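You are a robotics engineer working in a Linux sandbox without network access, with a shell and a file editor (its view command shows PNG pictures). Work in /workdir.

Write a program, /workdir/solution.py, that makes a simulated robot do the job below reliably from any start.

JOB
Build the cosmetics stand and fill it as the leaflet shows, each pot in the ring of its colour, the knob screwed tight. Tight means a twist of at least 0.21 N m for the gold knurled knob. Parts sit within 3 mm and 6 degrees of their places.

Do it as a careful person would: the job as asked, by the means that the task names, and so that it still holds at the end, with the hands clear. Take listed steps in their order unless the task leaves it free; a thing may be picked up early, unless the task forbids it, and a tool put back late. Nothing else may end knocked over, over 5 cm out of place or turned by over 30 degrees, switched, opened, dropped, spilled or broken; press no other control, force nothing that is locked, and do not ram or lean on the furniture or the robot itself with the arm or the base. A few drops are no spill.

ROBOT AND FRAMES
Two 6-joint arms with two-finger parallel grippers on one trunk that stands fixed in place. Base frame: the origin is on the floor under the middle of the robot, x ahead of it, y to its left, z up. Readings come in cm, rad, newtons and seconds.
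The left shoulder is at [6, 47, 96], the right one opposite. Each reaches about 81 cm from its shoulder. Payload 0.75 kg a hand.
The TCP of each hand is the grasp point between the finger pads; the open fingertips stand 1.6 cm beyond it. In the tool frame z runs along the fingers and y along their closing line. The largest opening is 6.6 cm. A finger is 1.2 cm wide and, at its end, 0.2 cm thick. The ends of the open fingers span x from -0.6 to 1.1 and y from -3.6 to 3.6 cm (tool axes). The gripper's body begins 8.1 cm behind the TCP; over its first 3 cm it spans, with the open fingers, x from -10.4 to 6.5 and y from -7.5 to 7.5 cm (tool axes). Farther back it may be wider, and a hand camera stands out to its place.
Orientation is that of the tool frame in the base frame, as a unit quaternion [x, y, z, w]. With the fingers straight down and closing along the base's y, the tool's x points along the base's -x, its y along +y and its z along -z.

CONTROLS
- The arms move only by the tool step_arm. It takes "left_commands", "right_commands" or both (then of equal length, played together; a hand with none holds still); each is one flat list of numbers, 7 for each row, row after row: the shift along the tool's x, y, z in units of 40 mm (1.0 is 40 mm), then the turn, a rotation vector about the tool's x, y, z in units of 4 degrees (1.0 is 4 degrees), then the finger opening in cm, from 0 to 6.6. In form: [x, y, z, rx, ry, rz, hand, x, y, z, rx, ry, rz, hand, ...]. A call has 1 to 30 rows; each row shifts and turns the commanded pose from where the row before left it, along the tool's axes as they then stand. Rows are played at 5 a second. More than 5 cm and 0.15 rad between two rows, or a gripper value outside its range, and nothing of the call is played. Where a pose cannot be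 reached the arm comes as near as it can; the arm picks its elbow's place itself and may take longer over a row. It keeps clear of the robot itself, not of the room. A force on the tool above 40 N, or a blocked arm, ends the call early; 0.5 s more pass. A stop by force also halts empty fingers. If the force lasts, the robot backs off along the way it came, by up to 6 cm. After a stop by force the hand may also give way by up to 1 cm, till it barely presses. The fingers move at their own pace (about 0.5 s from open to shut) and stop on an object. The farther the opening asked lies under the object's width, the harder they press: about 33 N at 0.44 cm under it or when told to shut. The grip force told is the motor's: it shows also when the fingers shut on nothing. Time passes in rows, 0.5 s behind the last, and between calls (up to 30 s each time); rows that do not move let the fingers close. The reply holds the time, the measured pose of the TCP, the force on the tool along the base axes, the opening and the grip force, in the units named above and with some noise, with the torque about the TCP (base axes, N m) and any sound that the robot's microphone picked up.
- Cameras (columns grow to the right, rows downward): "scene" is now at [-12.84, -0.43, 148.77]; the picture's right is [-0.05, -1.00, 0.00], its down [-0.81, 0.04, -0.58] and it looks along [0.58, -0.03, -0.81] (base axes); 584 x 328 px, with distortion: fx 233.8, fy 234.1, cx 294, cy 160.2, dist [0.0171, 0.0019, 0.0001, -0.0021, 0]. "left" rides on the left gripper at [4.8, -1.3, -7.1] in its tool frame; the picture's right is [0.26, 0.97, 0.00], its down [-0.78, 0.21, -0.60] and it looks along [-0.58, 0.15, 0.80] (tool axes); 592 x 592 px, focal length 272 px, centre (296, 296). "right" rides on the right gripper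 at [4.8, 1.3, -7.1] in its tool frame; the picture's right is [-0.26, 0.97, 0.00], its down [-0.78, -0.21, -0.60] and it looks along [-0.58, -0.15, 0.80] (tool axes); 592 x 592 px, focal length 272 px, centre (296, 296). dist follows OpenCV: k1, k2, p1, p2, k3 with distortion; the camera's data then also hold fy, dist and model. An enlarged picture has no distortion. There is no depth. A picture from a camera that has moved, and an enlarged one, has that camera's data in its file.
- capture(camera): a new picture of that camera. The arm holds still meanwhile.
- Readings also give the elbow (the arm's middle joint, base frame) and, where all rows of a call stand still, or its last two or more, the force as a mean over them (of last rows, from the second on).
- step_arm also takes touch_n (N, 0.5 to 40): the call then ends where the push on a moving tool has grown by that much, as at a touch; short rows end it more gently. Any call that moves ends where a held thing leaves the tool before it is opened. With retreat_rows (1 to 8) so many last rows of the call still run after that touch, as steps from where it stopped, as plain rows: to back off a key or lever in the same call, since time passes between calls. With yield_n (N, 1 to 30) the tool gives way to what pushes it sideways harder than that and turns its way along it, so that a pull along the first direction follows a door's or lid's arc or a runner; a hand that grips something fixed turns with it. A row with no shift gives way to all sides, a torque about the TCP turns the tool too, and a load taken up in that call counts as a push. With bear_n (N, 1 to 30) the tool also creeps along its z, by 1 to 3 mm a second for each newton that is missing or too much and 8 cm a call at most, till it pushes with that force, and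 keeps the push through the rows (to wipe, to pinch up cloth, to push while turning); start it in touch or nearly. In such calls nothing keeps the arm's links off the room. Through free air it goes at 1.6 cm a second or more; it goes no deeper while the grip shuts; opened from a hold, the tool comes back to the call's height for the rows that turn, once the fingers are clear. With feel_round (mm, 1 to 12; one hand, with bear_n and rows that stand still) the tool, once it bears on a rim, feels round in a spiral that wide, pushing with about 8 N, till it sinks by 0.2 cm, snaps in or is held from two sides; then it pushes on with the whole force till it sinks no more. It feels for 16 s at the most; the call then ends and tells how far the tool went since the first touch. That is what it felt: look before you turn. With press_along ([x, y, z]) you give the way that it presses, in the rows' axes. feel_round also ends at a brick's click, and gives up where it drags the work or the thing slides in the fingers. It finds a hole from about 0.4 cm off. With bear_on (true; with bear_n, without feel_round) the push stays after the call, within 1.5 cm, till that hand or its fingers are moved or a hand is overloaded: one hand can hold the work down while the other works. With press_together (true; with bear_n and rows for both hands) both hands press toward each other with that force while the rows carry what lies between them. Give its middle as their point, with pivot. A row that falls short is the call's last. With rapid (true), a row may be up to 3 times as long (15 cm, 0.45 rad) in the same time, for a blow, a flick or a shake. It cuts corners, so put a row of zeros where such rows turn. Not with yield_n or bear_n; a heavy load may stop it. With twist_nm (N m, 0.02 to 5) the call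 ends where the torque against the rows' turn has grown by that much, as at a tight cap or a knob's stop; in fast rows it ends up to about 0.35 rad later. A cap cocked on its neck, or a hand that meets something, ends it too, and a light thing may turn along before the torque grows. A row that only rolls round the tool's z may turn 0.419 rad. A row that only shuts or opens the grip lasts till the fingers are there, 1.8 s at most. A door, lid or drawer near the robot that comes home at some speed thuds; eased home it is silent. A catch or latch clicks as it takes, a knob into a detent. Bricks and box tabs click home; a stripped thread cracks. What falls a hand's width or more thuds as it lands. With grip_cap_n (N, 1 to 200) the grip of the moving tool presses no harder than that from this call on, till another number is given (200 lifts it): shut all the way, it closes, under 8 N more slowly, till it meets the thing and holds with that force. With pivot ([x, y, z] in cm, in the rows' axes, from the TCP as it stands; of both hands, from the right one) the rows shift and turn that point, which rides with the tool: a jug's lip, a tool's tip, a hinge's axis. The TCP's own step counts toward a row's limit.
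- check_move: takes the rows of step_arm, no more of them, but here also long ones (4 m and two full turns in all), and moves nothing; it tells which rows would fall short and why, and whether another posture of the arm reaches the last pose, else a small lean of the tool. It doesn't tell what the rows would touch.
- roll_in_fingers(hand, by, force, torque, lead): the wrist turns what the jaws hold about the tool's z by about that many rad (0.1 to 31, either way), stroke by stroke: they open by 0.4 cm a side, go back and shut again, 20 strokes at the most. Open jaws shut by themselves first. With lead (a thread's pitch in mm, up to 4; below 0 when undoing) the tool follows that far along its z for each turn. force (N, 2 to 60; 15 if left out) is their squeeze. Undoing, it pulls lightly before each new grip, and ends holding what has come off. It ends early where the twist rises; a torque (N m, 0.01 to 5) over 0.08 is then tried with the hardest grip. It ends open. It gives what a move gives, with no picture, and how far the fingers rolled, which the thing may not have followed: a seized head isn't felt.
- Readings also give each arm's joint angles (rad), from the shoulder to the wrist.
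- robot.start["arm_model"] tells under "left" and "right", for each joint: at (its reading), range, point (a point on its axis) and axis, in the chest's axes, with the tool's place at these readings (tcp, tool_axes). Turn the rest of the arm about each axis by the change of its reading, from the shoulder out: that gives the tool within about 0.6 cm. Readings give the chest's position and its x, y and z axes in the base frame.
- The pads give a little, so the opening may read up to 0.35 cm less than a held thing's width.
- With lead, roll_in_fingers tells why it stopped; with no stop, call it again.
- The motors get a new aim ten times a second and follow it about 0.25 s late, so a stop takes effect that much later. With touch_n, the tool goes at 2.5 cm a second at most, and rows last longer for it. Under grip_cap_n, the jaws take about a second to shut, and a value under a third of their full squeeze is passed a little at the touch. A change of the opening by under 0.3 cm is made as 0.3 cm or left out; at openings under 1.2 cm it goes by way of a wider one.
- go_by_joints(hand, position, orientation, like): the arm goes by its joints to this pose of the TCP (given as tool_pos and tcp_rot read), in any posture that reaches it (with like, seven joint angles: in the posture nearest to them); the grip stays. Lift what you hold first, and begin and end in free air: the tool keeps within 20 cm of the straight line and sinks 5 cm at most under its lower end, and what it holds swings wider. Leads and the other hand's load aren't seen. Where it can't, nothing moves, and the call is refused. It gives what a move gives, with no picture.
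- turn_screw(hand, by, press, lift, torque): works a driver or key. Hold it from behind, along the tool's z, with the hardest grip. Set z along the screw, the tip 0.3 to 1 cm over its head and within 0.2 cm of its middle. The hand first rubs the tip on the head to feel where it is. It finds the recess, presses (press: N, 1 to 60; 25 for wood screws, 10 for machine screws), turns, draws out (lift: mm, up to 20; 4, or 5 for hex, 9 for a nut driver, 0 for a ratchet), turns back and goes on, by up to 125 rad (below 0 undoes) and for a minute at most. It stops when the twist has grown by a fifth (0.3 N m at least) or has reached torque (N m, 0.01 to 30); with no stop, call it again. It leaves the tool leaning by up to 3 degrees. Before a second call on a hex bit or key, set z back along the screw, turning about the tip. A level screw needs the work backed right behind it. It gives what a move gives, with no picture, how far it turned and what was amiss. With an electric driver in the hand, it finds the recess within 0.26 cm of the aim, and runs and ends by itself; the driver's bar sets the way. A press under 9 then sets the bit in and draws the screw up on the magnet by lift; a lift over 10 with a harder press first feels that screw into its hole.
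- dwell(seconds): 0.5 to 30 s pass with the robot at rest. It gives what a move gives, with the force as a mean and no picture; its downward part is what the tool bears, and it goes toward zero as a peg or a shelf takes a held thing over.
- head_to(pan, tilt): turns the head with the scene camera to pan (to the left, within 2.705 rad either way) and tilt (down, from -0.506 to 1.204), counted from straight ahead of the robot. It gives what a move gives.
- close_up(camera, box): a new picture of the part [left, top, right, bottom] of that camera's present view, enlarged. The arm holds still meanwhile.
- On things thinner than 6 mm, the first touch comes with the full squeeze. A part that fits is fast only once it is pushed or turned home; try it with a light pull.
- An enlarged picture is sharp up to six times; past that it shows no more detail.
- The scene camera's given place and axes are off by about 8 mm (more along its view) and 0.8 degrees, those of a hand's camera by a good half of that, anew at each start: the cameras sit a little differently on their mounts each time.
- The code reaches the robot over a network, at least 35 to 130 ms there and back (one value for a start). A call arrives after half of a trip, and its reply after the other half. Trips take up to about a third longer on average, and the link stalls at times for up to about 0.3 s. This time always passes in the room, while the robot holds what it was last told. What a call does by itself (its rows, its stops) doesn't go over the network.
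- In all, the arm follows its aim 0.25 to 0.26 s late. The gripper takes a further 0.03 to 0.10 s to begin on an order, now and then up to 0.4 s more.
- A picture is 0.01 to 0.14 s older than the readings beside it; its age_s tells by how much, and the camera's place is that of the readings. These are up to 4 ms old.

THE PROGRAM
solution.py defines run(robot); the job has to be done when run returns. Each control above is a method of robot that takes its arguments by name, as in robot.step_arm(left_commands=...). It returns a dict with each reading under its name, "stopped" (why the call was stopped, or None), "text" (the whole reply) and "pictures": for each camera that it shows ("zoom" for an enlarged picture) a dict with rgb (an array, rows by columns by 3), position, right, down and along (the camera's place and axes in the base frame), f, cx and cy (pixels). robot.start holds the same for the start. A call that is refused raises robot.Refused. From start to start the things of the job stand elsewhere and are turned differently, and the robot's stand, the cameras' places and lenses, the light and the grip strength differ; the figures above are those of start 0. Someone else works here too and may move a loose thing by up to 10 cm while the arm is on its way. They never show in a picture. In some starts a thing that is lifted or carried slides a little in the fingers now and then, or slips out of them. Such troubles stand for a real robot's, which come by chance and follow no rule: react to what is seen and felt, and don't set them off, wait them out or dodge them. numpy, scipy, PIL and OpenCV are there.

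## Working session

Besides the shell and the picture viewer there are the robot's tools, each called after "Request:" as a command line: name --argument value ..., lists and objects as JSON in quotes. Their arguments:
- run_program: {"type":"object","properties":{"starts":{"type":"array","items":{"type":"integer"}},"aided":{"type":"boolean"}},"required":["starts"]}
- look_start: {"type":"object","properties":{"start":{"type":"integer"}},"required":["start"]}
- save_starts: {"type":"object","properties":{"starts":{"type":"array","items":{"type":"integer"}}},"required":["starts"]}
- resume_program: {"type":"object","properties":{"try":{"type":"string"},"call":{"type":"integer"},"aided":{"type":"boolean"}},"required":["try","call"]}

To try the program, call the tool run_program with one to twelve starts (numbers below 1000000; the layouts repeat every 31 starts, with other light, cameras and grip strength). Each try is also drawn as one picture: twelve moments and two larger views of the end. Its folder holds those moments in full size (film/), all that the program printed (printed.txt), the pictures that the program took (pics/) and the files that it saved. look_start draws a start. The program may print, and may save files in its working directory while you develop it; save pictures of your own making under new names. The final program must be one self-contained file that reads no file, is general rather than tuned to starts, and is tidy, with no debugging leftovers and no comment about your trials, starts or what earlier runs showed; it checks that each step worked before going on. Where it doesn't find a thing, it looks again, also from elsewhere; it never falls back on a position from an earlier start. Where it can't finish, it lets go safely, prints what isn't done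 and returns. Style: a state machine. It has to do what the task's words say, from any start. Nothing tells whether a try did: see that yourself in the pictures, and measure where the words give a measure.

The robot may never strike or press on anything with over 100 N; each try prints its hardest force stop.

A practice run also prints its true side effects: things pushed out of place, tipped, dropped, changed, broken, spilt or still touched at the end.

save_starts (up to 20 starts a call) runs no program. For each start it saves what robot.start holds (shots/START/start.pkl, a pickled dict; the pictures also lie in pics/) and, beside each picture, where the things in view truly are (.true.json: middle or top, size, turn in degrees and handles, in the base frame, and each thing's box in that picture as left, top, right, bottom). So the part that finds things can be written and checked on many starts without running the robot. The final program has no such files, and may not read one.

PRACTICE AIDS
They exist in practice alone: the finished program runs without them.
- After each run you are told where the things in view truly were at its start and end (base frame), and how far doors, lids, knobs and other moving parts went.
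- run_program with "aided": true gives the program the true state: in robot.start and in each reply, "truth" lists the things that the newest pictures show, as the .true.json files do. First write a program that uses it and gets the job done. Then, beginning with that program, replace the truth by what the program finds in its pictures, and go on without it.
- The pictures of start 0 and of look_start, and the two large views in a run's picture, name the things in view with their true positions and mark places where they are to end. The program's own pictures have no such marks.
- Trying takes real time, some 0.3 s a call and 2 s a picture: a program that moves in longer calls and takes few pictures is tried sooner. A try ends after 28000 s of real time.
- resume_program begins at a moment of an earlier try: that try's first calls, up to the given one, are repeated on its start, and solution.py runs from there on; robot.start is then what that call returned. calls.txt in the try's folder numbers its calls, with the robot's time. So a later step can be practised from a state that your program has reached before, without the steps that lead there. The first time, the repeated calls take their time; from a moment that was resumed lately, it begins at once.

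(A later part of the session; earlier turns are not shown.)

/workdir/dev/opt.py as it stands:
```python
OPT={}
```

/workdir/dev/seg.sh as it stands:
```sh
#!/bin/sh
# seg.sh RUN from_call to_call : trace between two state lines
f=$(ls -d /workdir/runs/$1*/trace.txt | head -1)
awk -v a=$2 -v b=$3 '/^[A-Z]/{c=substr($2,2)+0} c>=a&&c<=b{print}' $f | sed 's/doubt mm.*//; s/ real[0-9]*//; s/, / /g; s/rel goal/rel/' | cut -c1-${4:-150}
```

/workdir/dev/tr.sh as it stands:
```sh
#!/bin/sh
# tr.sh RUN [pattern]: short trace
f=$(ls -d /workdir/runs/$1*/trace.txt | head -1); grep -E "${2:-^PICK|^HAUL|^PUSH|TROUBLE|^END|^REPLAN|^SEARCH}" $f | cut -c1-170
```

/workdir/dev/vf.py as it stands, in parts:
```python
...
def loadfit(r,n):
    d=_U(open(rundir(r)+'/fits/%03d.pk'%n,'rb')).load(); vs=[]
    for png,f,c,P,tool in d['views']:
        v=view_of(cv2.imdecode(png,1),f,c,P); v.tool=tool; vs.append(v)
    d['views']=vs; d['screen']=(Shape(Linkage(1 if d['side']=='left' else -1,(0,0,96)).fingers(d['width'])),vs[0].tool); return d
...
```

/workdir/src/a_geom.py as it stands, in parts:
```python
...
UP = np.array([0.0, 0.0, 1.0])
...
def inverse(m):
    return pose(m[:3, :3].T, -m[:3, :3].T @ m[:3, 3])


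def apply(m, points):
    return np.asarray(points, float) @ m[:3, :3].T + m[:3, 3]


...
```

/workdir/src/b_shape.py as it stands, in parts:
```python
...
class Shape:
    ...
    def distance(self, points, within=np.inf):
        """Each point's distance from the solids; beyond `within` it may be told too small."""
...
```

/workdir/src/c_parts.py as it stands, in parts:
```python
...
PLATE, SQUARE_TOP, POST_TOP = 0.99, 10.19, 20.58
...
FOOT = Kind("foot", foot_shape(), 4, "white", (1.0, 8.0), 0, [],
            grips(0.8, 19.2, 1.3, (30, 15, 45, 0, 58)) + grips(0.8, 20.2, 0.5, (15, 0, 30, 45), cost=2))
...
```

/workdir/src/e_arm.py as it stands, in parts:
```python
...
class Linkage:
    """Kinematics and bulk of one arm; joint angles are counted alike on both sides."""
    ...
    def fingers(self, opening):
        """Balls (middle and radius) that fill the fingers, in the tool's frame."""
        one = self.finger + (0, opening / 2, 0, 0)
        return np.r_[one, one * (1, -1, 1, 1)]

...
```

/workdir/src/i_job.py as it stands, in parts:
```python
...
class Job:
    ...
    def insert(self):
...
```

```bash
cd /workdir; cat dev/vf.py; sh dev/tr.sh 037_start1; python3 dev/vf.py 037_start1 28 30 32
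```

```text
"""vf.py RUN fit numbers... -> v/a.png overlays ('raw' flag: no overlay)"""
import sys,os,glob; sys.path.insert(0,'/workdir/dev')
import core; from core import *
exec(open('/workdir/dev/hooks.py').read().split('_log=open')[0])
def rundir(r): return glob.glob('/workdir/runs/%s*'%r)[0]
def loadfit(r,n):
    d=_U(open(rundir(r)+'/fits/%03d.pk'%n,'rb')).load(); vs=[]
    for png,f,c,P,tool in d['views']:
        v=view_of(cv2.imdecode(png,1),f,c,P); v.tool=tool; vs.append(v)
    d['views']=vs; d['screen']=(Shape(Linkage(1 if d['side']=='left' else -1,(0,0,96)).fingers(d['width'])),vs[0].tool); return d
def loadsnap(f):
    u=_U(open(f,'rb')); u.robot=None; return u.load()
import json
def loadpic(f):
    j=json.load(open(f[:-4]+'.json')); j['rgb']=cv2.imread(f)[...,::-1].copy(); return j
def overviews(r):
    fs=sorted(glob.glob(rundir(r)+'/pics/*_zoom.png'),key=lambda f:int(os.path.basename(f).split('_')[0])); out=[]; cur=[]
    for f in fs:
        j=json.load(open(f[:-4]+'.json'))
        if j['position'][2]>140:
            cur.append(f)
            if len(cur)==6: out.append(cur); cur=[]
    return out
def overview(fs,corr):
    v=View(stitched([loadpic(f) for f in fs])); v.pose=corr@v.pose; return v
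if __name__=='__main__':
    ims=[]; args=sys.argv[2:]; raw='raw' in args; last='z' in args; g=[float(a[1:]) for a in args if a[0]=='g']
    for n in map(int,[a for a in args if a.isdigit()]):
        d=loadfit(sys.argv[1],n)
        for v in d['views'][-1:] if last else d['views']:
            im=(255*(v.rgb/255.)**(g[0] if g else .6)).astype(np.uint8)
            if not raw: im=overlay(v,[(s,d['pose']@m) for s,m in d['bodies']],d['others']+[d['screen']],7,im=im)
            ims.append(label(im,'%d %s %.2f'%(n,d['name'],d['match'] or 0)))
    sheet(ims,'/workdir/v/a.png',3 if len(ims)>4 or len(ims)==3 else 2,w=520 if len(ims)>4 else None)
PICK c69 t91 real80 column l57 cost 2.8 from [34.0, 5.0, 75.0] lean 0
HAUL c122 t156 real164 HAUL l30 to (37,0) +0
PICK c149 t192 real211 yellow pot r30 cost 1.2 from [27.1, 13.2, 74.0] lean 0
PICK c182 t235 real258 purple pot r30 cost 1.4 from [45.3, -32.5, 74.0] lean 0
  TROUBLE the purple pot is not to be seen in the hand
REPLAN c205 t268 real288 
  TROUBLE the purple pot is not to be seen in the hand
REPLAN c218 t280 real303 
PICK c235 t296 real329 green pot r20 cost 2.0 from [55.4, -34.2, 74.0] lean 0
PICK c275 t344 real379 purple pot r20 cost 2.3 from [47.2, -25.4, 75.0] lean 0
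HAUL c309 t385 real431 HAUL l30 to (37,-0) -60
PICK c333 t423 real477 blue pot r20 cost 3.7 from [35.8, -32.0, 74.0] lean 0
  TROUBLE the right arm stopped: stopped in row 5 (right hand): the held thing left the tool; the commanded pose is now the measured one
PICK c352 t446 real496 blue pot r42 cost 3.4 from [38.6, -32.7, 76.0] lean 89
PICK c355 t452 real501 blue pot r42 cost 3.7 from [32.9, -32.8, 75.8] lean 89
PICK c385 t491 real547 divider r40 cost 2.0 from [54.9, -8.3, 75.0] lean 0
PICK c431 t543 real621 divider r32 cost 2.5 from [54.9, -16.4, 75.0] lean 0
HAUL c480 t604 real705 HAUL r30 to (38,-0) +60
PICK c506 t641 real759 divider r32 cost 2.6 from [54.8, -4.3, 75.0] lean 0
PICK c560 t704 real853 ASIDE lipstick l45 cost 3.8 from [45.1, -10.3, 75.0] lean 0
HAUL c587 t745 real908 HAUL r30 to (39,-0) +59
HAUL c612 t781 real966 HAUL r30 to (40,-0) +30
PICK c639 t816 real1017 divider r40 cost 1.9 from [54.9, -12.3, 75.0] lean 0
PICK c681 t865 real1090 tray l35 cost 4.5 from [59.8, 46.7, 75.0] lean 1
PICK c729 t923 real1160 lipstick r35 cost 0.2 from [60.3, -27.4, 75.0] lean 0
PICK c761 t959 real1213 lipstick l35 cost 0.2 from [28.8, -10.7, 74.0] lean 0
PICK c803 t1010 real1268 lipstick l35 cost 0.6 from [29.7, -15.7, 74.0] lean 0
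PICK c848 t1065 real1336 lipstick l25 cost 3.3 from [43.4, 16.8, 75.0] lean 0
  TROUBLE the stand is not where it was
REPLAN c884 t1127 real1472 
PICK c901 t1144 real1497 lipstick l25 cost 5.3 from [54.3, 44.9, 75.1] lean 0
PICK c939 t1187 real1554 spacer l35 cost 1.3 from [46.4, 37.9, 75.0] lean 0
PICK c978 t1235 real1627 dish l28 cost 4.2 from [35.6, 45.2, 75.0] lean 0
PICK c1017 t1283 real1698 washer l20 cost 3.9 from [44.2, 26.7, 75.7] lean 0
PUSH c1083 t1369 real1864 HAUL r40 to (39,11) +0
PICK c1110 t1406 real1945 ASIDE knob l30 cost 3.1 from [36.1, 22.8, 75.0] lean 0
PICK c1136 t1439 real1984 knob l0 cost 0.4 from [52.7, 37.7, 75.0] lean 0
END c1232 t1593 real2332
```

View /workdir/v/a.png

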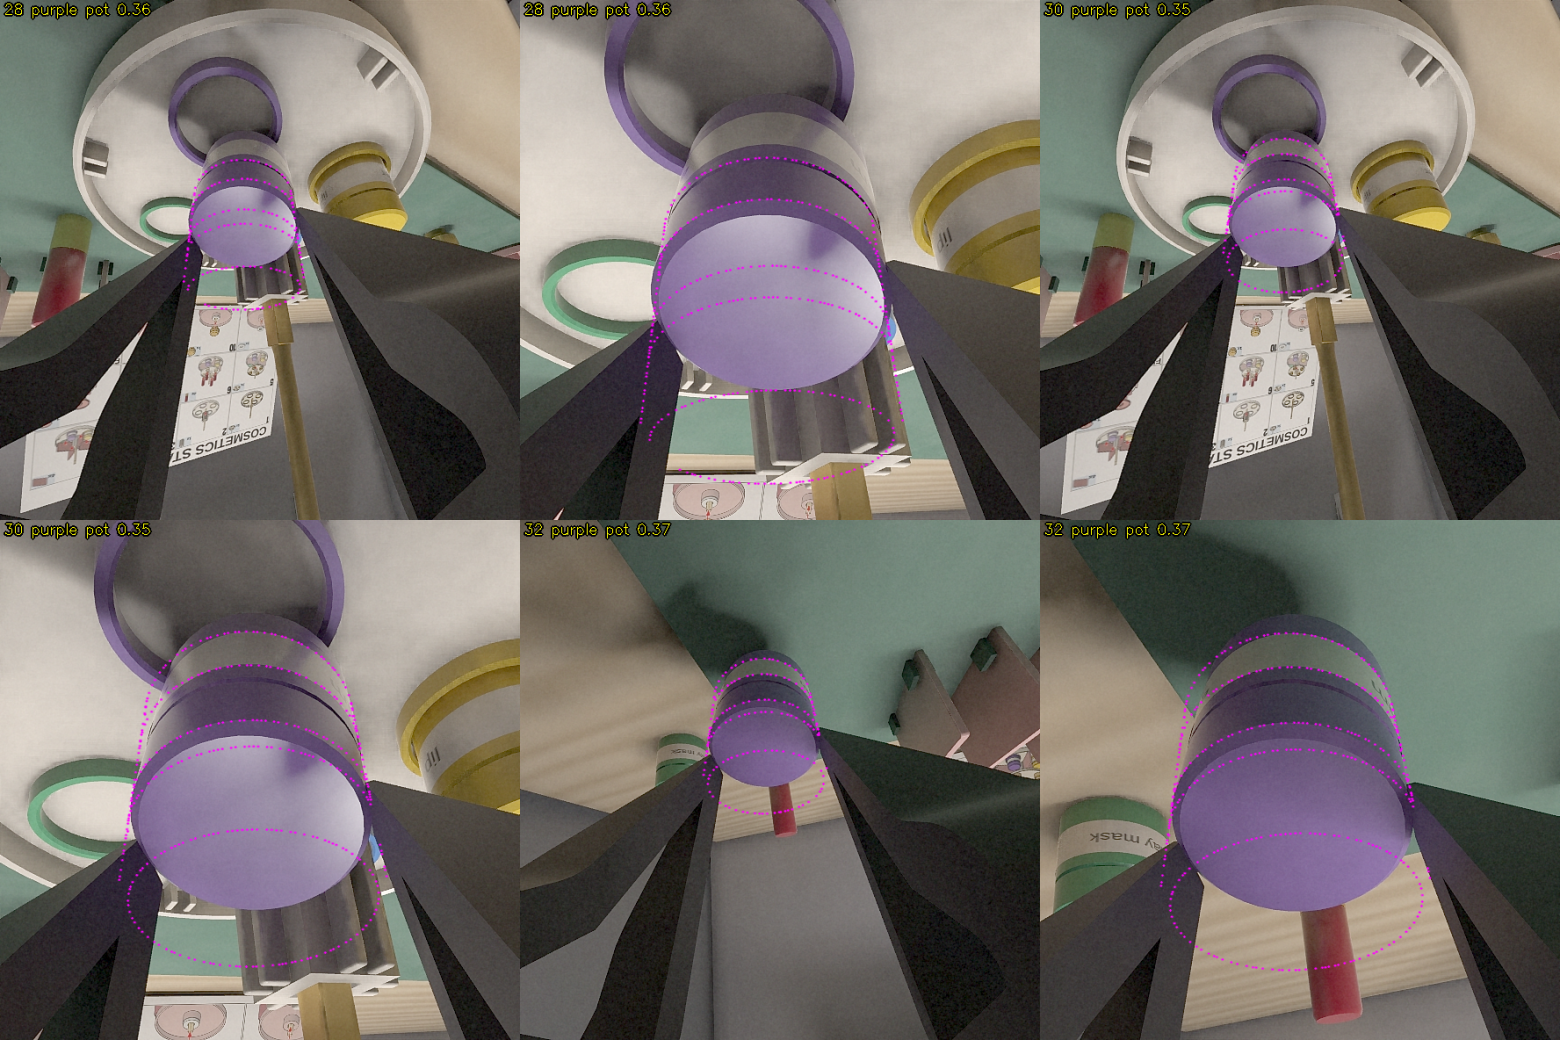

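```bash
cd /workdir; sh dev/seg.sh 037_start1 149 236 170
```

```text
CHOOSE c149 t192 
PICK c149 t192 yellow pot r30 cost 1.2 from [27.1 13.2 74.0] lean 0
   fit017 yellow pot m0.82 n437 moved [-0.04 0.02 -0.14] [0.2 0.1 -0.0] 
   settle True rounds 2 miss [0.01 -0.01 0.05] [0.2 -0.2 -0.4]
   glide c154 [0.32 1.24 -2.2] got [0.3 1.23 -2.15] F [-5.0 -14.0 4.0] w 5.6 
   glide c155 [0.09 0.31 -0.57] got [0.08 0.21 -0.72] F [-6.0 -14.0 5.0] w 5.6 
   glide c156 [0.05 0.24 -0.11] got [0.11 0.32 -0.03] F [-6.0 -16.0 3.0] w 5.6 
   grip 0.0 -> 3.93 3.5 tool moved [-0.06 0.17 0.04]
   glide c158 [0.0 0.0 4.6] got [-0.21 -0.41 2.34] F [1.0 0.0 -8.0] w 3.93 rel [6.88 8.4 0.23] [0.5 1.9 -0.0]
   glide c159 [0.0 0.0 2.26] got [0.06 0.29 2.24] F [1.0 4.0 -8.0] w 3.93 rel [7.19 8.42 2.46] [0.6 1.8 0.0]
CARRY c159 t211 
INSERT c160 t215 
   fit018 yellow pot m0.82 n743 moved [-0.03 0.03 -0.23] [0.1 -1.0 -0.0] 
   fit019 foot m0.58 n2397 moved [-0.02 -0.06 -0.07] [0.4 -0.3 -0.4] 
   settle True rounds 4 miss [0.02 0.03 0.03] [0.3 0.0 -0.0]
   fit020 yellow pot m0.85 n746 moved [-0.0 0.0 0.0] [0.0 -0.0 -0.0] 
   fit021 foot m0.75 n2193 moved [0.02 0.01 0.08] [-0.6 0.3 0.3] 
   glide c169 [0.0 0.0 -1.35] got [-0.03 -0.0 -1.26] F [-1.0 -2.0 5.0] w 3.94 rel [0.01 0.01 0.04] [0.9 -0.4 -0.0]
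   fit022 yellow pot m0.86 n635 moved [-0.02 0.0 0.01] [0.1 0.9 0.0] 
   fit023 foot m0.74 n2085 moved [-0.0 -0.03 -0.0] [-0.0 0.0 0.0] 
RELEASE c171 t225 
   grip 5.6 -> 5.63 0.0 tool moved [-0.04 0.04 -0.04]
   glide c173 [-3.5 0.03 6.76] got [-3.57 0.31 5.03] F [4.0 14.0 -5.0] w 5.63 
   fit024 foot m0.74 n2860 moved [-0.02 0.01 -0.02] [0.0 0.0 -0.0] 
   fit025 yellow pot m0.86 n601 moved [-0.04 0.01 0.02] [-0.1 0.0 0.0] 
   fit026 yellow pot m0.85 n604 moved [-0.01 -0.0 0.03] [-0.1 0.0 -0.0] 
SURVEY c175 t230 
CHOOSE c182 t235 
PICK c182 t235 purple pot r30 cost 1.4 from [45.3 -32.5 74.0] lean 0
   fit027 purple pot m0.80 n442 moved [0.16 0.15 -0.03] [-0.1 0.0 -0.0] 
   settle True rounds 2 miss [0.0 0.08 0.1] [0.1 -0.2 0.2]
   glide c187 [-1.19 0.39 -2.17] got [-1.17 0.32 -2.09] F [3.0 1.0 3.0] w 5.63 
   glide c188 [-0.31 0.14 -0.6] got [-0.31 0.18 -0.54] F [3.0 0.0 4.0] w 5.63 
   glide c189 [-0.15 0.0 -0.32] got [-0.11 -0.03 -0.36] F [3.0 1.0 3.0] w 5.63 
   grip 0.0 -> 3.89 4.5 tool moved [-0.07 -0.0 -0.15]
   glide c191 [0.0 0.0 4.6] got [-0.5 -0.07 3.26] F [-2.0 -0.0 -7.0] w 3.9 rel [-18.37 24.6 1.15] [0.8 -2.0 0.0]
   glide c192 [0.0 0.0 1.34] got [0.13 0.05 1.14] F [-0.0 0.0 -7.0] w 3.9 rel [-18.53 24.48 2.29] [0.8 -2.0 0.0]
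CARRY c192 t255 
INSERT c193 t261 
   fit028 purple pot m0.36 n717 moved [0.46 0.19 -0.06] [6.7 -2.0 0.0] 
   fit029 purple pot m0.33 n647 moved [0.81 0.63 -1.9] [11.8 -7.8 0.0] 
  TROUBLE the purple pot is not to be seen in the hand
RECOVER c195 t261 
   glide c198 [-0.12 -0.25 0.49] got [-0.12 -0.16 -0.17] F [4.0 6.0 -4.0] w 3.88 rel [0.14 0.07 3.18] [-0.1 -0.3 -0.0]
SURVEY c198 t265 
REPLAN c205 t268 
CARRY c205 t268 
INSERT c206 t273 
   fit030 purple pot m0.35 n726 moved [0.08 0.09 -0.73] [8.5 -6.2 0.0] 
   fit031 purple pot m0.33 n662 moved [0.64 0.57 -1.9] [12.2 -15.2 -0.1] 
  TROUBLE the purple pot is not to be seen in the hand
RECOVER c208 t273 
   glide c211 [-0.32 -0.14 0.49] got [-0.25 -0.17 -0.24] F [5.0 8.0 -4.0] w 3.88 rel [0.04 -0.08 3.07] [-0.2 -0.0 -0.0]
SURVEY c211 t277 
REPLAN c218 t280 
CARRY c218 t280 
SET_DOWN c219 t284 
   fit032 purple pot m0.37 n728 moved [0.08 0.02 -0.69] [1.2 -10.0 -0.0] 
   fit033 purple pot m0.36 n646 moved [1.16 -0.08 -2.27] [-2.0 -18.7 -0.4] 
   settle True rounds 2 miss [-0.13 -0.15 -0.08] [-0.2 0.1 -0.2]
   glide c224 [0.0 0.0 -1.02] got [-0.05 0.02 -0.98] F [2.0 1.0 8.0] w 3.89 
RELEASE c224 t290 
   grip 5.6 -> 5.59 0.1 tool moved [-0.25 -0.07 -0.44]
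   glide c226 [-3.5 -0.0 6.76] got [-3.45 0.16 6.05] F [9.0 6.0 -6.0] w 5.59 
   fit034 purple pot m0.80 n666 moved [0.73 -0.16 0.04] [-0.1 -0.2 -0.0] 
SURVEY c228 t293 
CHOOSE c235 t296 
PICK c235 t296 green pot r20 cost 2.0 from [55.4 -34.2 74.0] lean 0
   fit035 green pot m0.80 n446 moved [0.11 0.07 -0.07] [-0.0 -0.1 -0.0] 
   settle True rounds 2 miss [0.08 0.06 0.04] [-0.2 0.2 0.3]
   glide c240 [0.93 0.19 -2.37] got [0.78 0.29 -2.4] F [-10.0 -3.0 4.0] w 5.59 
   glide c241 [0.35 -0.04 -0.54] got [0.28 0.04 -0.55] F [-10.0 -2.0 4.0] w 5.59 
   glide c242 [0.17 -0.06 -0.26] got [0.22 -0.01 -0.28] F [-10.0 -2.0 4.0] w 5.59 
   grip 0.0 -> 3.92 3.2 tool moved [0.3 -0.08 0.1]
   glide c244 [0.0 0.0 4.6] got [-0.37 -0.04 2.97] F [-0.0 0.0 -8.0] w 3.92 rel [5.68 -32.8 1.07] [-0.2 0.9 0.0]
   glide c245 [0.0 0.0 1.63] got [0.09 0.05 1.61] F [-0.0 -0.0 -8.0] w 3.92 rel [5.77 -32.78 2.68] [-0.2 0.9 0.0]
```

```bash
cd /workdir; ls runs/037_start1 | head -30; cat runs/037_start1/printed.txt | tail -20; grep -ril "crush\|dent\|spoil" runs/*/*.txt | head; ls dev
```

```text
calls.txt
film
film.png
fits
pics
printed.txt
snap
solution.py
trace.txt
insert: the purple pot is not to be seen in the hand
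insert: the purple pot is not to be seen in the hand
carry: the right arm stopped: stopped in row 5 (right hand): the held thing left the tool; the commanded pose is now the measured one
insert: the stand is not where it was
done
__pycache__
cal1.pk
cal1.py
cal2.py
cal3.py
core.py
d1.py
d1b.py
d2.py
d3.py
d4.py
d5.py
d6.py
dims.py
e1.py
e2.py
e3.py
ed.py
hooks.py
jid.py
jq.py
jq2.py
l2.py
layouts.py
lib0.py
measure.py
mosaic.py
opt.py
p1.py
p2.py
p3.py
p4.py
p5.py
p6.py
p7.py
rect.py
run_cal.py
seg.sh
sim.py
simfrom.py
surv0.py
t1.py
t2.py
t3.py
t4.py
t5.py
t6.py
tfind.py
tr.sh
vf.py
x1.py
```

```bash
cd /workdir; sh dev/seg.sh 037_start1 333 385 170; sh dev/seg.sh 037_start1 848 901 170
```

```text
CHOOSE c333 t423 
PICK c333 t423 blue pot r20 cost 3.7 from [35.8 -32.0 74.0] lean 0
   fit059 blue pot m0.83 n443 moved [0.07 0.06 -0.14] [0.2 -0.1 0.0] 
   settle True rounds 2 miss [0.04 0.1 0.14] [-0.1 0.2 -0.2]
   glide c338 [0.52 0.71 -2.3] got [0.48 0.59 -2.32] F [-6.0 -2.0 5.0] w 5.61 
   glide c339 [0.14 0.3 -0.55] got [0.11 0.4 -0.58] F [-5.0 -3.0 4.0] w 5.61 
   glide c340 [0.07 -0.01 -0.25] got [0.03 0.01 -0.27] F [-6.0 -2.0 5.0] w 5.61 
   grip 0.0 -> 3.96 3.7 tool moved [0.11 0.12 0.01]
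   glide c342 [0.0 0.0 4.6] got [-0.13 0.06 4.0] F [-2.0 1.0 -8.0] w 3.96 rel [-29.79 -7.65 1.9] [0.5 0.3 -0.0]
CARRY c342 t438 
  TROUBLE the right arm stopped: stopped in row 5 (right hand): the held thing left the tool; the commanded pose is now the measured one
RECOVER c343 t441 
SURVEY c345 t443 
CHOOSE c352 t446 
PICK c352 t446 blue pot r42 cost 3.4 from [38.6 -32.7 76.0] lean 89
   fit060 blue pot m0.18 n449 moved [-1.9 -1.19 0.81] [-0.0 -0.1 2.3] 
CHOOSE c355 t452 
PICK c355 t452 blue pot r42 cost 3.7 from [32.9 -32.8 75.8] lean 89
   fit061 blue pot m0.89 n425 moved [-0.02 0.14 -0.04] [-0.3 -0.7 0.1] 
   settle True rounds 2 miss [0.03 0.0 0.01] [0.0 0.1 -0.2]
   glide c360 [-1.74 0.71 -1.79] got [-1.75 0.62 -1.82] F [4.0 -0.0 3.0] w 5.58 
   glide c361 [-0.4 0.26 -0.37] got [-0.42 0.27 -0.32] F [4.0 -1.0 3.0] w 5.58 
   glide c362 [-0.18 0.07 -0.26] got [-0.16 0.1 -0.25] F [4.0 1.0 3.0] w 5.58 
   grip 0.0 -> 3.96 3.4 tool moved [-0.17 0.01 -0.19]
   glide c364 [0.0 0.0 4.6] got [-0.08 -0.02 3.8] F [10.0 2.0 -8.0] w 3.96 rel [1.58 -32.55 3.48] [-0.8 89.2 0.0]
CARRY c364 t467 
INSERT c365 t474 
   fit062 blue pot m0.85 n731 moved [-0.02 -0.28 0.17] [0.2 0.0 0.0] 
   fit063 foot m0.68 n2344 moved [-0.0 -0.11 0.08] [-0.2 -0.2 0.0] 
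   settle True rounds 2 miss [0.0 -0.06 -0.04] [0.1 -0.0 0.2]
   fit064 blue pot m0.85 n720 moved [0.01 -0.01 0.0] [-0.1 -0.0 -0.0] 
   fit065 foot m0.62 n1983 moved [-0.03 0.01 -0.03] [-0.1 -0.1 0.0] 
   glide c372 [0.0 0.0 -1.38] got [-0.04 -0.09 -1.38] F [-1.0 -2.0 5.0] w 3.96 rel [-0.05 -0.02 -0.05] [0.2 0.1 -0.0]
   fit066 blue pot m0.86 n599 moved [0.0 0.0 0.0] [0.4 -0.1 0.0] 
   fit067 foot m0.56 n1685 moved [-0.0 0.02 -0.02] [0.0 0.0 -0.2] 
RELEASE c374 t481 
   grip 4.8 -> 4.76 0.0 tool moved [0.01 -0.03 -0.05]
   glide c376 [-0.1 -4.69 5.9] got [-0.25 -4.62 4.43] F [9.0 9.0 -7.0] w 4.76 
   fit068 foot m0.68 n2059 moved [0.03 0.04 -0.02] [0.1 0.4 -0.1] 
   fit069 blue pot m0.84 n583 moved [0.0 0.03 -0.04] [0.2 0.2 -0.0] 
   fit070 blue pot m0.83 n586 moved [-0.04 0.01 0.02] [0.2 -0.2 -0.0] 
SURVEY c378 t486 
CHOOSE c385 t491 
PICK c385 t491 divider r40 cost 2.0 from [54.9 -8.3 75.0] lean 0
   fit071 divider m0.72 n230 moved [-0.06 0.03 -0.04] [-0.0 -1.3 0.0] 
   settle True rounds 2 miss [-0.03 0.04 0.11] [0.1 0.1 0.1]
   glide c390 [1.58 -0.03 -1.93] got [1.55 -0.18 -1.93] F [-8.0 -9.0 4.0] w 1.96 
   glide c391 [0.42 0.15 -0.46] got [0.46 0.24 -0.37] F [-10.0 -10.0 5.0] w 1.96 
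   glide c392 [0.15 -0.09 -0.32] got [0.04 -0.06 -0.29] F [-8.0 -7.0 4.0] w 1.96 
   grip 0.0 -> 0.29 30.6 tool moved [0.04 -0.0 0.01]
   glide c394 [0.0 0.0 4.6] got [-0.2 -0.07 2.71] F [0.0 -0.0 -8.0] w 0.29 rel [15.92 -14.92 1.7] [-1.1 -0.4 -28.1]
   glide c395 [0.0 0.0 1.89] got [0.1 0.04 1.86] F [0.0 0.0 -7.0] w 0.29 rel [16.04 -14.93 3.56] [-1.2 -0.5 -28.1]
CHOOSE c848 t1065 
PICK c848 t1065 lipstick l25 cost 3.3 from [43.4 16.8 75.0] lean 0
   fit215 lipstick m0.86 n226 moved [0.02 -0.05 -0.01] [-0.5 -0.4 -0.0] 
   settle True rounds 2 miss [0.13 0.05 -0.01] [-0.1 -0.3 0.0]
   glide c853 [0.81 -0.89 -2.32] got [0.78 -0.81 -2.4] F [-6.0 5.0 3.0] w 3.6 
   glide c854 [0.21 -0.25 -0.46] got [0.19 -0.27 -0.44] F [-7.0 5.0 4.0] w 3.6 
   glide c855 [0.11 -0.07 -0.29] got [0.09 -0.09 -0.31] F [-6.0 6.0 4.0] w 3.6 
   grip 0.0 -> 1.93 9.5 tool moved [0.11 -0.26 0.06]
   glide c857 [0.0 0.0 4.6] got [-0.23 0.17 3.28] F [1.0 -1.0 -8.0] w 1.91 rel [-14.97 13.83 -5.2] [0.1 0.9 0.0]
   glide c858 [0.0 0.0 1.32] got [0.04 -0.1 1.32] F [1.0 -1.0 -7.0] w 1.91 rel [-14.87 13.77 -3.88] [-0.0 0.9 -0.0]
CARRY c858 t1081 
INSERT c859 t1085 
   fit216 lipstick m0.83 n345 moved [-0.21 0.21 -0.04] [0.8 -1.5 0.0] 
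   fit217 foot m0.63 n1212 moved [0.02 -0.03 -0.09] [-0.1 -0.0 0.2] 
   fit218 tray m0.68 n721 moved [0.01 0.01 0.0] [0.0 -0.0 -0.1] 
   settle False rounds 6 miss [-0.09 -0.05 0.01] [0.0 0.1 -0.1]
   fit219 lipstick m0.87 n347 moved [-0.01 0.01 0.01] [-0.1 0.1 -0.0] 
   fit220 foot m0.83 n1472 moved [-0.04 0.02 0.06] [0.1 0.1 -0.1] 
   fit221 tray m0.91 n830 moved [-0.0 -0.0 -0.0] [-0.0 -0.0 -0.0] 
   glide c870 [0.0 0.0 -1.33] got [-0.03 0.09 -0.89] F [2.0 -3.0 4.0] w 1.91 rel [-0.0 -0.01 1.39] [-0.1 -0.6 -0.0]
   glide c871 [0.0 0.0 -0.44] got [0.08 -0.03 -0.06] F [1.0 -2.0 4.0] w 1.91 rel [0.1 0.03 1.33] [-0.1 -0.8 -0.0]
   feel c872 t1117 rel [0.3 -0.11 -0.51] [-0.4 -1.9 -0.0] F [6.0 -12.0 12.0]  | head pan tilt: [0.0 0.899]
   fit222 lipstick m0.52 n261 moved [0.11 -0.05 0.31] [2.8 1.2 0.0] 
   fit223 foot FAILED moved [-0.0 0.0 -0.0] [0.0 0.0 0.0] 
  TROUBLE the stand is not where it was
RECOVER c874 t1117 
   glide c877 [-0.29 0.32 5.32] got [0.11 1.14 1.91] F [2.0 -3.0 -6.0] w 1.89 rel [-0.92 0.82 1.73] [0.5 4.4 0.0]
SURVEY c877 t1122 
REPLAN c884 t1127 
CARRY c884 t1127 
SET_DOWN c885 t1131 
   fit224 lipstick m0.82 n339 moved [-0.09 -0.1 -0.04] [0.4 -9.9 -0.0] 
   settle True rounds 2 miss [0.0 -0.09 -0.0] [-0.2 -0.0 -0.0]
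   glide c890 [0.0 0.0 -1.1] got [0.02 0.03 -0.97] F [1.0 -0.0 6.0] w 1.89 
RELEASE c890 t1137 
   grip 3.6 -> 3.59 0.0 tool moved [0.04 0.02 0.01]
   glide c892 [0.0 0.0 7.7] got [-0.39 0.07 5.83] F [1.0 0.0 -7.0] w 3.59 
   fit225 lipstick m0.87 n377 moved [0.04 -0.09 0.1] [0.3 -0.3 0.0] 
SURVEY c894 t1141 
CHOOSE c901 t1144 
PICK c901 t1144 lipstick l25 cost 5.3 from [54.3 44.9 75.1] lean 0
   fit226 lipstick m0.85 n226 moved [0.04 -0.02 -0.13] [-0.2 -0.1 -0.0] 
   settle True rounds 2 miss [-0.0 -0.04 -0.04] [-0.3 -0.1 0.2]
   glide c906 [1.13 0.05 -2.38] got [1.16 0.07 -2.41] F [-9.0 1.0 3.0] w 3.59 
   glide c907 [0.22 -0.01 -0.52] got [0.14 -0.01 -0.52] F [-8.0 0.0 4.0] w 3.59 
   glide c908 [0.21 -0.0 -0.27] got [0.18 -0.02 -0.3] F [-9.0 1.0 4.0] w 3.59 
   grip 0.0 -> 1.88 11.9 tool moved [0.22 0.16 0.0]
   glide c910 [0.0 0.0 4.6] got [-0.23 -0.05 3.21] F [1.0 0.0 -8.0] w 1.88 rel [10.67 48.62 -5.28] [0.0 0.7 -0.0]
   glide c911 [0.0 0.0 1.39] got [0.08 -0.01 1.4] F [1.0 -1.0 -7.0] w 1.88 rel [10.75 48.61 -3.88] [0.0 0.7 -0.0]
```

```bash
cd /workdir; for d in runs/0[12]*_start0 runs/03*_start0; do echo "$d $(grep -o 'squeeze=[0-9.]*\|squeeze: float = [0-9.]*\|grip_cap_n=[0-9a-z.]*' $d/solution.py | tr '\n' ' ') $(head -c 300 $d/printed.txt | tr '\n' '|')"; done; grep -n "pot" shots/0/pics/*scene*.true.json | head -3 | cut -c1-600
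```

```text
runs/014_start0  resid mm [0.37 0.56 0.52] deg [0.12 0.14 0.06] foot [53.27  0.16 74.99] 89.6|missing ['column', 'divider', 'divider', 'divider', 'divider', 'washer'] [0, 2, 3, 1] 162s 182.2|
runs/015_start0  pick: the purple pot is not well in the hand|
runs/016_start0 grip_cap_n=cap  {'time': 225.2, 'right_gripper_width': 3.91, 'right_grip_force': 4.0, 'stopped': None}|{'time': 226.8, 'right_gripper_width': 3.91, 'right_grip_force': 3.8, 'stopped': None}|{'time': 227.7, 'right_gripper_width': 3.91, 'right_grip_force': 3.7, 'stopped': None}|{'time': 229.3, 'right_gripper_width': 
runs/017_start0 squeeze: float = 200 squeeze=3.5 grip_cap_n=self.thing.kind.squeeze  release: the divider does not sit in its place|
runs/018_start0 squeeze: float = 200 squeeze=3.5 grip_cap_n=self.thing.kind.squeeze  release: the divider is not in its place|
runs/019_start0 squeeze: float = 200 squeeze=3.5 squeeze=12 grip_cap_n=self.thing.kind.squeeze  choose: there is no way to move the divider|
runs/020_start0 squeeze: float = 200 squeeze=3.5 squeeze=12 grip_cap_n=self.thing.kind.squeeze  survey: the stand is not to be seen|survey: the stand is not to be seen|survey: the stand is not to be seen|not done: 2 x divider, 1 x tray, 4 x lipstick, 1 x spacer, 1 x dish, 1 x washer, 1 x knob|
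runs/021_start0 squeeze: float = 200 squeeze=3.5 squeeze=12 grip_cap_n=self.thing.kind.squeeze  haul: the right arm stopped: stopped in row 6 (right hand): the force on the tool passed its limit at 40 N (the readings are from after the stop); the commanded pose is now the measured one|pick: the dish is not well in the hand|pick: the dish is not well in the hand|pick: the dish is not where it w
runs/022_start0 squeeze: float = 200 squeeze=3.5 squeeze=12 grip_cap_n=self.thing.kind.squeeze  choose: there is no way to move the washer|choose: there is no way to move the washer|choose: there is no way to move the washer|not done: 1 x washer, 1 x knob|
runs/023_start0 squeeze: float = 200 squeeze=3.5 squeeze=12 grip_cap_n=self.thing.kind.squeeze  insert: the washer does not go in|insert: the washer does not go in|replan: there is no place for the washer|replan: there is no place for the washer|replan: there is no place for the washer|not done: 1 x washer, 1 x knob|
runs/024_start0 squeeze: float = 200 squeeze=3.5 squeeze=12 grip_cap_n=self.thing.kind.squeeze  haul: the foot is not well in the hand|not done: 1 x knob|
runs/025_start0 squeeze: float = 200 squeeze=3.5 squeeze=12 grip_cap_n=self.thing.kind.squeeze  haul: the right arm stopped: stopped in row 6 (right hand): the force on the tool passed its limit at 40 N (the readings are from after the stop); the commanded pose is now the measured one|not done: 1 x knob|
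runs/026_start0 squeeze: float = 200 squeeze=3.5 squeeze=12 grip_cap_n=self.thing.kind.squeeze  time: 1204.0|left_tool_pos: [24.18, 39.21, 109.9]|left_tcp_rot: [0.002, 1.0, 0.006, 0.015]|left_wrist_force: [0.0, -0.3, -0.2]|left_wrist_torque: [0.01, 0.12, -0.01]|left_gripper_width: 4.0|left_grip_force: 0.0|left_joint angles: [0.426, -0.538, 0.0, 1.939, -0.023, 1.719, 0.419]|left_elbow: [-3.3, 5
runs/027_start0 squeeze: float = 200 squeeze=3.5 squeeze=12 grip_cap_n=self.thing.kind.squeeze  haul: the right arm stopped: stopped in row 2 (right hand): the force on the tool passed its limit at 40 N (the readings are from after the stop); the commanded pose is now the measured one|not done: 1 x knob|
runs/028_start0 squeeze: float = 200 squeeze=3.5 squeeze=12 grip_cap_n=self.thing.kind.squeeze  haul: the right arm stopped: stopped in row 1 (right hand): the force on the tool passed its limit at 40 N (the readings are from after the stop); the commanded pose is now the measured one|not done: 1 x knob|
runs/029_start0 squeeze: float = 200 squeeze=3.5 squeeze=12 grip_cap_n=self.thing.kind.squeeze  haul: the right arm stopped: stopped in row 9 (right hand): the force on the tool passed its limit at 40 N (the readings are from after the stop); the commanded pose is now the measured one|not done: 1 x knob|
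runs/030_start0 squeeze: float = 200 squeeze=3.5 squeeze=12 grip_cap_n=self.thing.kind.squeeze  haul: the right arm stopped: stopped in row 1 (right hand): the force on the tool passed its limit at 40 N (the readings are from after the stop); the commanded pose is now the measured one|not done: 1 x knob|
runs/031_start0 squeeze: float = 200 squeeze=3.5 squeeze=12 grip_cap_n=self.thing.kind.squeeze  not done: 1 x knob|
runs/032_start0 squeeze: float = 200 squeeze=3.5 squeeze=12 grip_cap_n=self.thing.kind.squeeze  time: 1325.5|left_tool_pos: [24.09, 39.28, 109.84]|left_tcp_rot: [0.001, 1.0, 0.004, 0.016]|left_wrist_force: [0.5, 0.1, 1.1]|left_wrist_torque: [-0.02, 0.01, -0.01]|left_gripper_width: 0.0|left_grip_force: 25.8|left_joint angles: [0.422, -0.543, 0.0, 1.946, -0.021, 1.714, 0.417]|left_elbow: [-3.5, 
runs/033_start0 squeeze: float = 200 squeeze=3.5 squeeze=12 grip_cap_n=self.thing.kind.squeeze  time: 1339.9|left_tool_pos: [24.09, 39.29, 109.84]|left_tcp_rot: [0.001, 1.0, 0.004, 0.016]|left_wrist_force: [-0.2, 0.0, -0.6]|left_wrist_torque: [0.01, 0.02, 0.0]|left_gripper_width: 0.0|left_grip_force: 25.7|left_joint angles: [0.422, -0.543, 0.0, 1.946, -0.021, 1.714, 0.417]|left_elbow: [-3.5, 5
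runs/034_start0 squeeze: float = 200 squeeze=3.5 squeeze=12 grip_cap_n=self.thing.kind.squeeze  not done: 1 x knob|
runs/035_start0 squeeze: float = 200 squeeze=3.5 squeeze=12 grip_cap_n=self.thing.kind.squeeze  done|
runs/036_start0 squeeze: float = 200 squeeze=3.5 squeeze=12 grip_cap_n=self.thing.kind.squeeze  done|
1:{"time_s": 0.0, "things": [{"name": "cream stand foot", "centre": [53.0, 0.8, 85.3], "size": [19.1, 19.1, 20.6], "yaw": -90.0, "tilt": 0, "foot_top_z": [75.0, 95.6], "box": [259, 95, 305, 152]}, {"name": "grooved cream column", "centre": [33.5, -10.9, 77.5], "size": [4.0, 4.0, 7.0], "yaw": -56.0, "tilt": 0, "foot_top_z": [74.0, 81.0], "box": [311, 159, 323, 177]}, {"name": "small green pot", "centre": [42.1, -43.9, 76.1], "size": [4.0, 4.0, 4.2], "yaw": -174.0, "tilt": 0, "foot_top_z": [74.0, 78.2], "box": [390, 140, 404, 154]}, {"name": "pink divider", "centre": [60.0, -14.2, 78.0], "size":
```

```bash
cd /workdir; python3 dev/vf.py 037_start1 219 222 223
```

```text
(no output)
```

View /workdir/v/a.png

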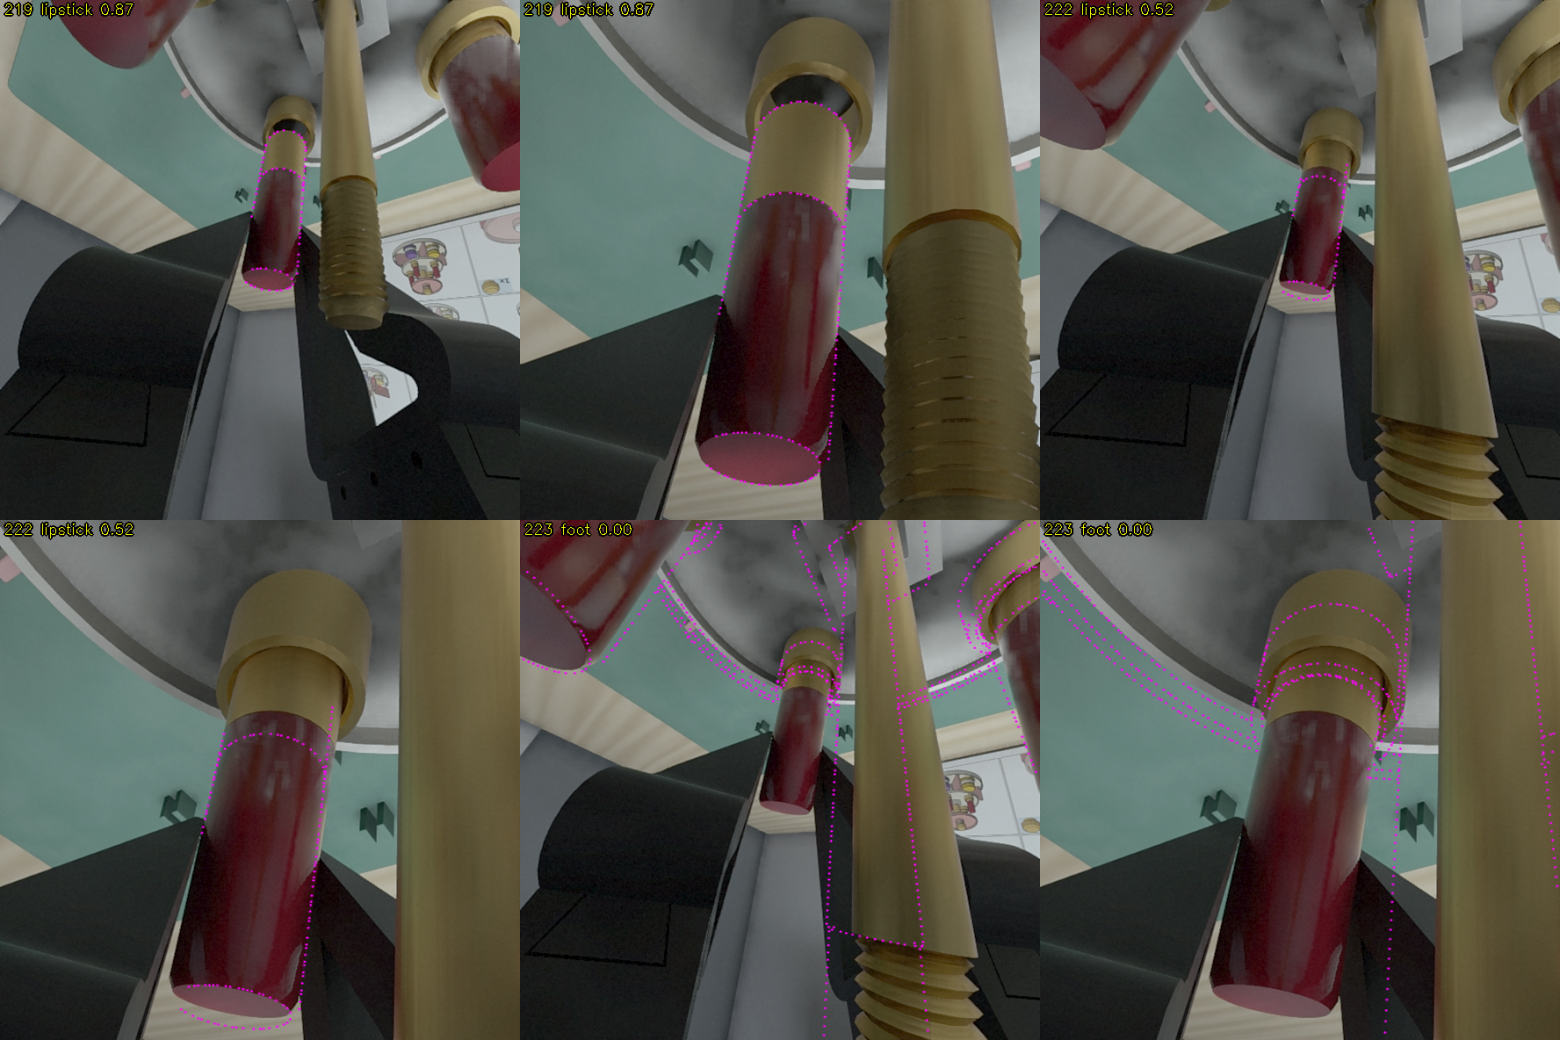

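```bash
cd /workdir; cat dev/core.py | head -40; cat > dev/q1.py <<'E'
import sys; sys.path.insert(0,'/workdir/dev')
from vf import *
for n in (217,220,223):
    d=loadfit('037_start1',n); tool=d['views'][0].tool
    top=apply(inverse(tool)@d['pose'],UP*POST_TOP); ax=(inverse(tool)@d['pose'])[:3,2]
    L=Linkage(1,(0,0,96)); balls=np.r_[L.fingers(d['width']),L.palm]
    dist=FOOT.shape.distance(apply(inverse(d['pose'])@tool,balls[:,:3]))-balls[:,3]
    k=dist.argmin()
    print(n,top.round(2),ax.round(2),dist.min().round(2),balls[k].round(2))
E
python3 dev/q1.py
```

```text
import glob as _g
for _f in sorted(_g.glob('/workdir/src/*.py')):
    exec(compile(open(_f).read(),_f,'exec'),globals())
import pickle
def load(f): return pickle.load(open(f,'rb'))
def overlay(view,bodies,others=(),spacing=4,col=(255,0,255),im=None,scale=1):
    if im is None:
        im=(255*(view.rgb/255.)**0.8).astype(np.uint8)
        if scale!=1: im=cv2.resize(im,None,fx=scale,fy=scale,interpolation=cv2.INTER_CUBIC)
    p,t=visible_edges(view,bodies,others,spacing)
    if len(p):
        for u in view.project(p)[0]:
            u=(u+0.5)*scale-0.5
            cv2.circle(im,(int(u[0]*16),int(u[1]*16)),12,col,-1,cv2.LINE_AA,4)
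    return im
def sheet(ims,f,cols=3,w=None):
    if w: ims=[cv2.resize(i,(w,int(i.shape[0]*w/i.shape[1])),interpolation=cv2.INTER_AREA) for i in ims]
    H=max(i.shape[0] for i in ims); W=max(i.shape[1] for i in ims)
    M=np.zeros(((len(ims)+cols-1)//cols*H,min(cols,len(ims))*W,3),np.uint8)
    for k,i in enumerate(ims): M[k//cols*H:k//cols*H+i.shape[0],k%cols*W:k%cols*W+i.shape[1]]=i
    cv2.imwrite(f,M[...,::-1])
def label(im,t):
    cv2.putText(im,t,(4,16),0,0.55,(0,0,0),3); cv2.putText(im,t,(4,16),0,0.55,(255,255,0),1); return im
def view_of(rgb,f,centre,P):
    return View(dict(rgb=rgb,f=f,cx=centre[0]+.5,cy=centre[1]+.5,right=P[:3,0],down=P[:3,1],along=P[:3,2],position=P[:3,3]))
np.set_printoptions(suppress=True,linewidth=170)
217 [ 4.08  0.31 -3.43] [-0.43 -0.   -0.9 ] 2.13 [ 1.4   2.3  -4.2   1.05]
220 [ 3.2  -0.17 -5.59] [-0.42 -0.03 -0.91] 1.32 [ 5.4  -1.45 -7.9   1.8 ]
223 [ 1.95 -0.35 -8.21] [-0.45 -0.03 -0.89] -0.4 [ 1.2  0.  -9.3  1.7]
```

```bash
cd /workdir; sh dev/tr.sh 037_start2; sh dev/seg.sh 037_start2 143 183 170
```

```text
HAUL c73 t104 real87 HAUL l30 to (43,-0) +0
PICK c96 t135 real114 column l57 cost 3.8 from [26.9, 28.1, 74.0] lean 0
PICK c143 t190 real188 yellow pot r30 cost 1.0 from [28.8, -2.9, 74.6] lean 17
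  TROUBLE the right arm stopped: stopped in row 5 (right hand): the force on the tool passed its limit at 41 N (the readings are from after the stop); the commanded pose 
REPLAN c182 t243 real265 
HAUL c199 t260 real284 HAUL l30 to (37,-2) +0
PICK c226 t293 real319 purple pot r30 cost 1.8 from [44.2, -23.5, 75.0] lean 0
PICK c271 t349 real384 blue pot r30 cost 1.8 from [42.3, -30.4, 75.0] lean 0
PICK c307 t398 real438 yellow pot l42 cost 2.0 from [36.3, -16.5, 75.1] lean 0
  TROUBLE there is no way to move the green pot
SEARCH c350 t451 real503 
  TROUBLE there is no way to move the green pot
SEARCH c370 t477 real532 
  TROUBLE there is no way to move the green pot
SEARCH c390 t503 real560 
  TROUBLE there is no way to move the green pot
SEARCH c410 t529 real591 
  TROUBLE there is no way to move the green pot
SEARCH c430 t556 real622 
  TROUBLE there is no way to move the green pot
SEARCH c450 t583 real652 
  TROUBLE there is no way to move the green pot
SEARCH c470 t610 real683 
  TROUBLE there is no way to move the green pot
SEARCH c490 t636 real714 
  TROUBLE there is no way to move the green pot
SEARCH c510 t662 real744 
  TROUBLE there is no way to move the green pot
SEARCH c530 t688 real772 
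  TROUBLE there is no way to move the green pot
SEARCH c550 t714 real801 
  TROUBLE there is no way to move the green pot
SEARCH c570 t739 real829 
  TROUBLE there is no way to move the green pot
END c590 t764 real857
CHOOSE c143 t190 
PICK c143 t190 yellow pot r30 cost 1.0 from [28.8 -2.9 74.6] lean 17
   fit017 yellow pot m0.83 n438 moved [0.02 0.02 -0.03] [0.3 0.5 0.0] 
   settle True rounds 2 miss [0.05 0.01 0.11] [-0.1 -0.1 0.2]
   glide c148 [-0.6 -0.0 -2.42] got [-0.61 -0.06 -2.3] F [1.0 3.0 4.0] w 5.61 
   glide c149 [-0.12 0.06 -0.7] got [-0.13 -0.02 -0.78] F [0.0 -2.0 4.0] w 5.61 
   glide c150 [-0.07 0.07 -0.21] got [-0.11 0.09 -0.15] F [2.0 1.0 4.0] w 5.61 
   grip 0.0 -> 3.97 3.4 tool moved [-0.07 0.01 -0.28]
   glide c152 [0.0 0.0 4.6] got [-0.31 -0.44 2.72] F [2.0 3.0 -7.0] w 3.97 rel [10.59 -0.77 0.95] [1.6 15.2 -0.0]
   glide c153 [0.0 0.0 1.88] got [0.03 0.09 1.88] F [1.0 1.0 -7.0] w 3.97 rel [10.56 -0.87 2.83] [1.7 15.0 0.0]
CARRY c153 t211 
INSERT c154 t216 
   fit018 yellow pot m0.85 n746 moved [-0.04 -0.12 0.26] [-0.1 0.3 0.0] 
   fit019 foot m0.85 n2182 moved [-0.03 0.02 -0.01] [0.0 -0.1 0.0] 
   settle True rounds 3 miss [0.03 0.05 0.0] [0.0 -0.0 -0.3]
   fit020 yellow pot m0.85 n740 moved [-0.0 -0.0 0.0] [-0.0 -0.0 -0.0] 
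   fit021 foot m0.80 n2112 moved [-0.03 -0.03 -0.01] [-0.1 0.1 -0.0] 
   glide c162 [0.0 0.0 -1.37] got [0.17 0.09 -0.93] F [1.0 -1.0 6.0] w 3.97 rel [0.22 0.01 0.4] [-0.0 -0.6 0.0]
   glide c163 [0.0 0.0 -0.45] got [0.05 -0.03 -0.39] F [1.0 0.0 6.0] w 3.97 rel [0.23 -0.04 0.01] [-0.0 -0.7 -0.0]
   fit022 yellow pot m0.84 n675 moved [-0.16 -0.16 0.2] [3.6 -3.7 -0.0] 
   fit023 foot m0.79 n1930 moved [0.03 0.0 -0.01] [-0.0 0.1 -0.0] 
   glide c166 [0.0 0.0 2.16] got [-0.32 -0.4 0.11] F [5.0 7.0 -9.0] w 3.94 rel [-0.48 -0.07 0.35] [-0.4 -4.0 -0.0]
   glide c167 [0.0 0.0 2.05] got [-0.13 -0.15 1.56] F [-0.0 -1.0 -9.0] w 3.94 rel [-0.72 -0.08 1.91] [-0.5 -3.4 0.0]
   fit024 yellow pot m0.82 n764 moved [0.07 0.08 0.05] [9.0 -8.4 0.1] 
   fit025 foot m0.82 n1995 moved [-0.03 -0.0 -0.01] [-0.0 -0.0 0.0] 
  TROUBLE the right arm stopped: stopped in row 5 (right hand): the force on the tool passed its limit at 41 N (the readings are from after the stop); the commanded pose 
RECOVER c172 t236 
   glide c175 [-1.15 -1.34 0.05] got [-0.85 -1.11 0.16] F [11.0 14.0 0.0] w 3.94 rel [0.04 -0.13 4.44] [0.1 -3.6 0.0]
SURVEY c175 t239 
REPLAN c182 t243 
CARRY c182 t243 
SET_DOWN c183 t248 
   fit026 yellow pot m0.72 n785 moved [-0.01 -0.0 -0.0] [0.0 0.0 0.0] 
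   settle True rounds 2 miss [-0.14 0.04 -0.02] [-0.1 0.3 -0.1]
   glide c188 [0.0 0.0 -1.08] got [0.02 0.04 -0.94] F [2.0 1.0 6.0] w 3.94 
```

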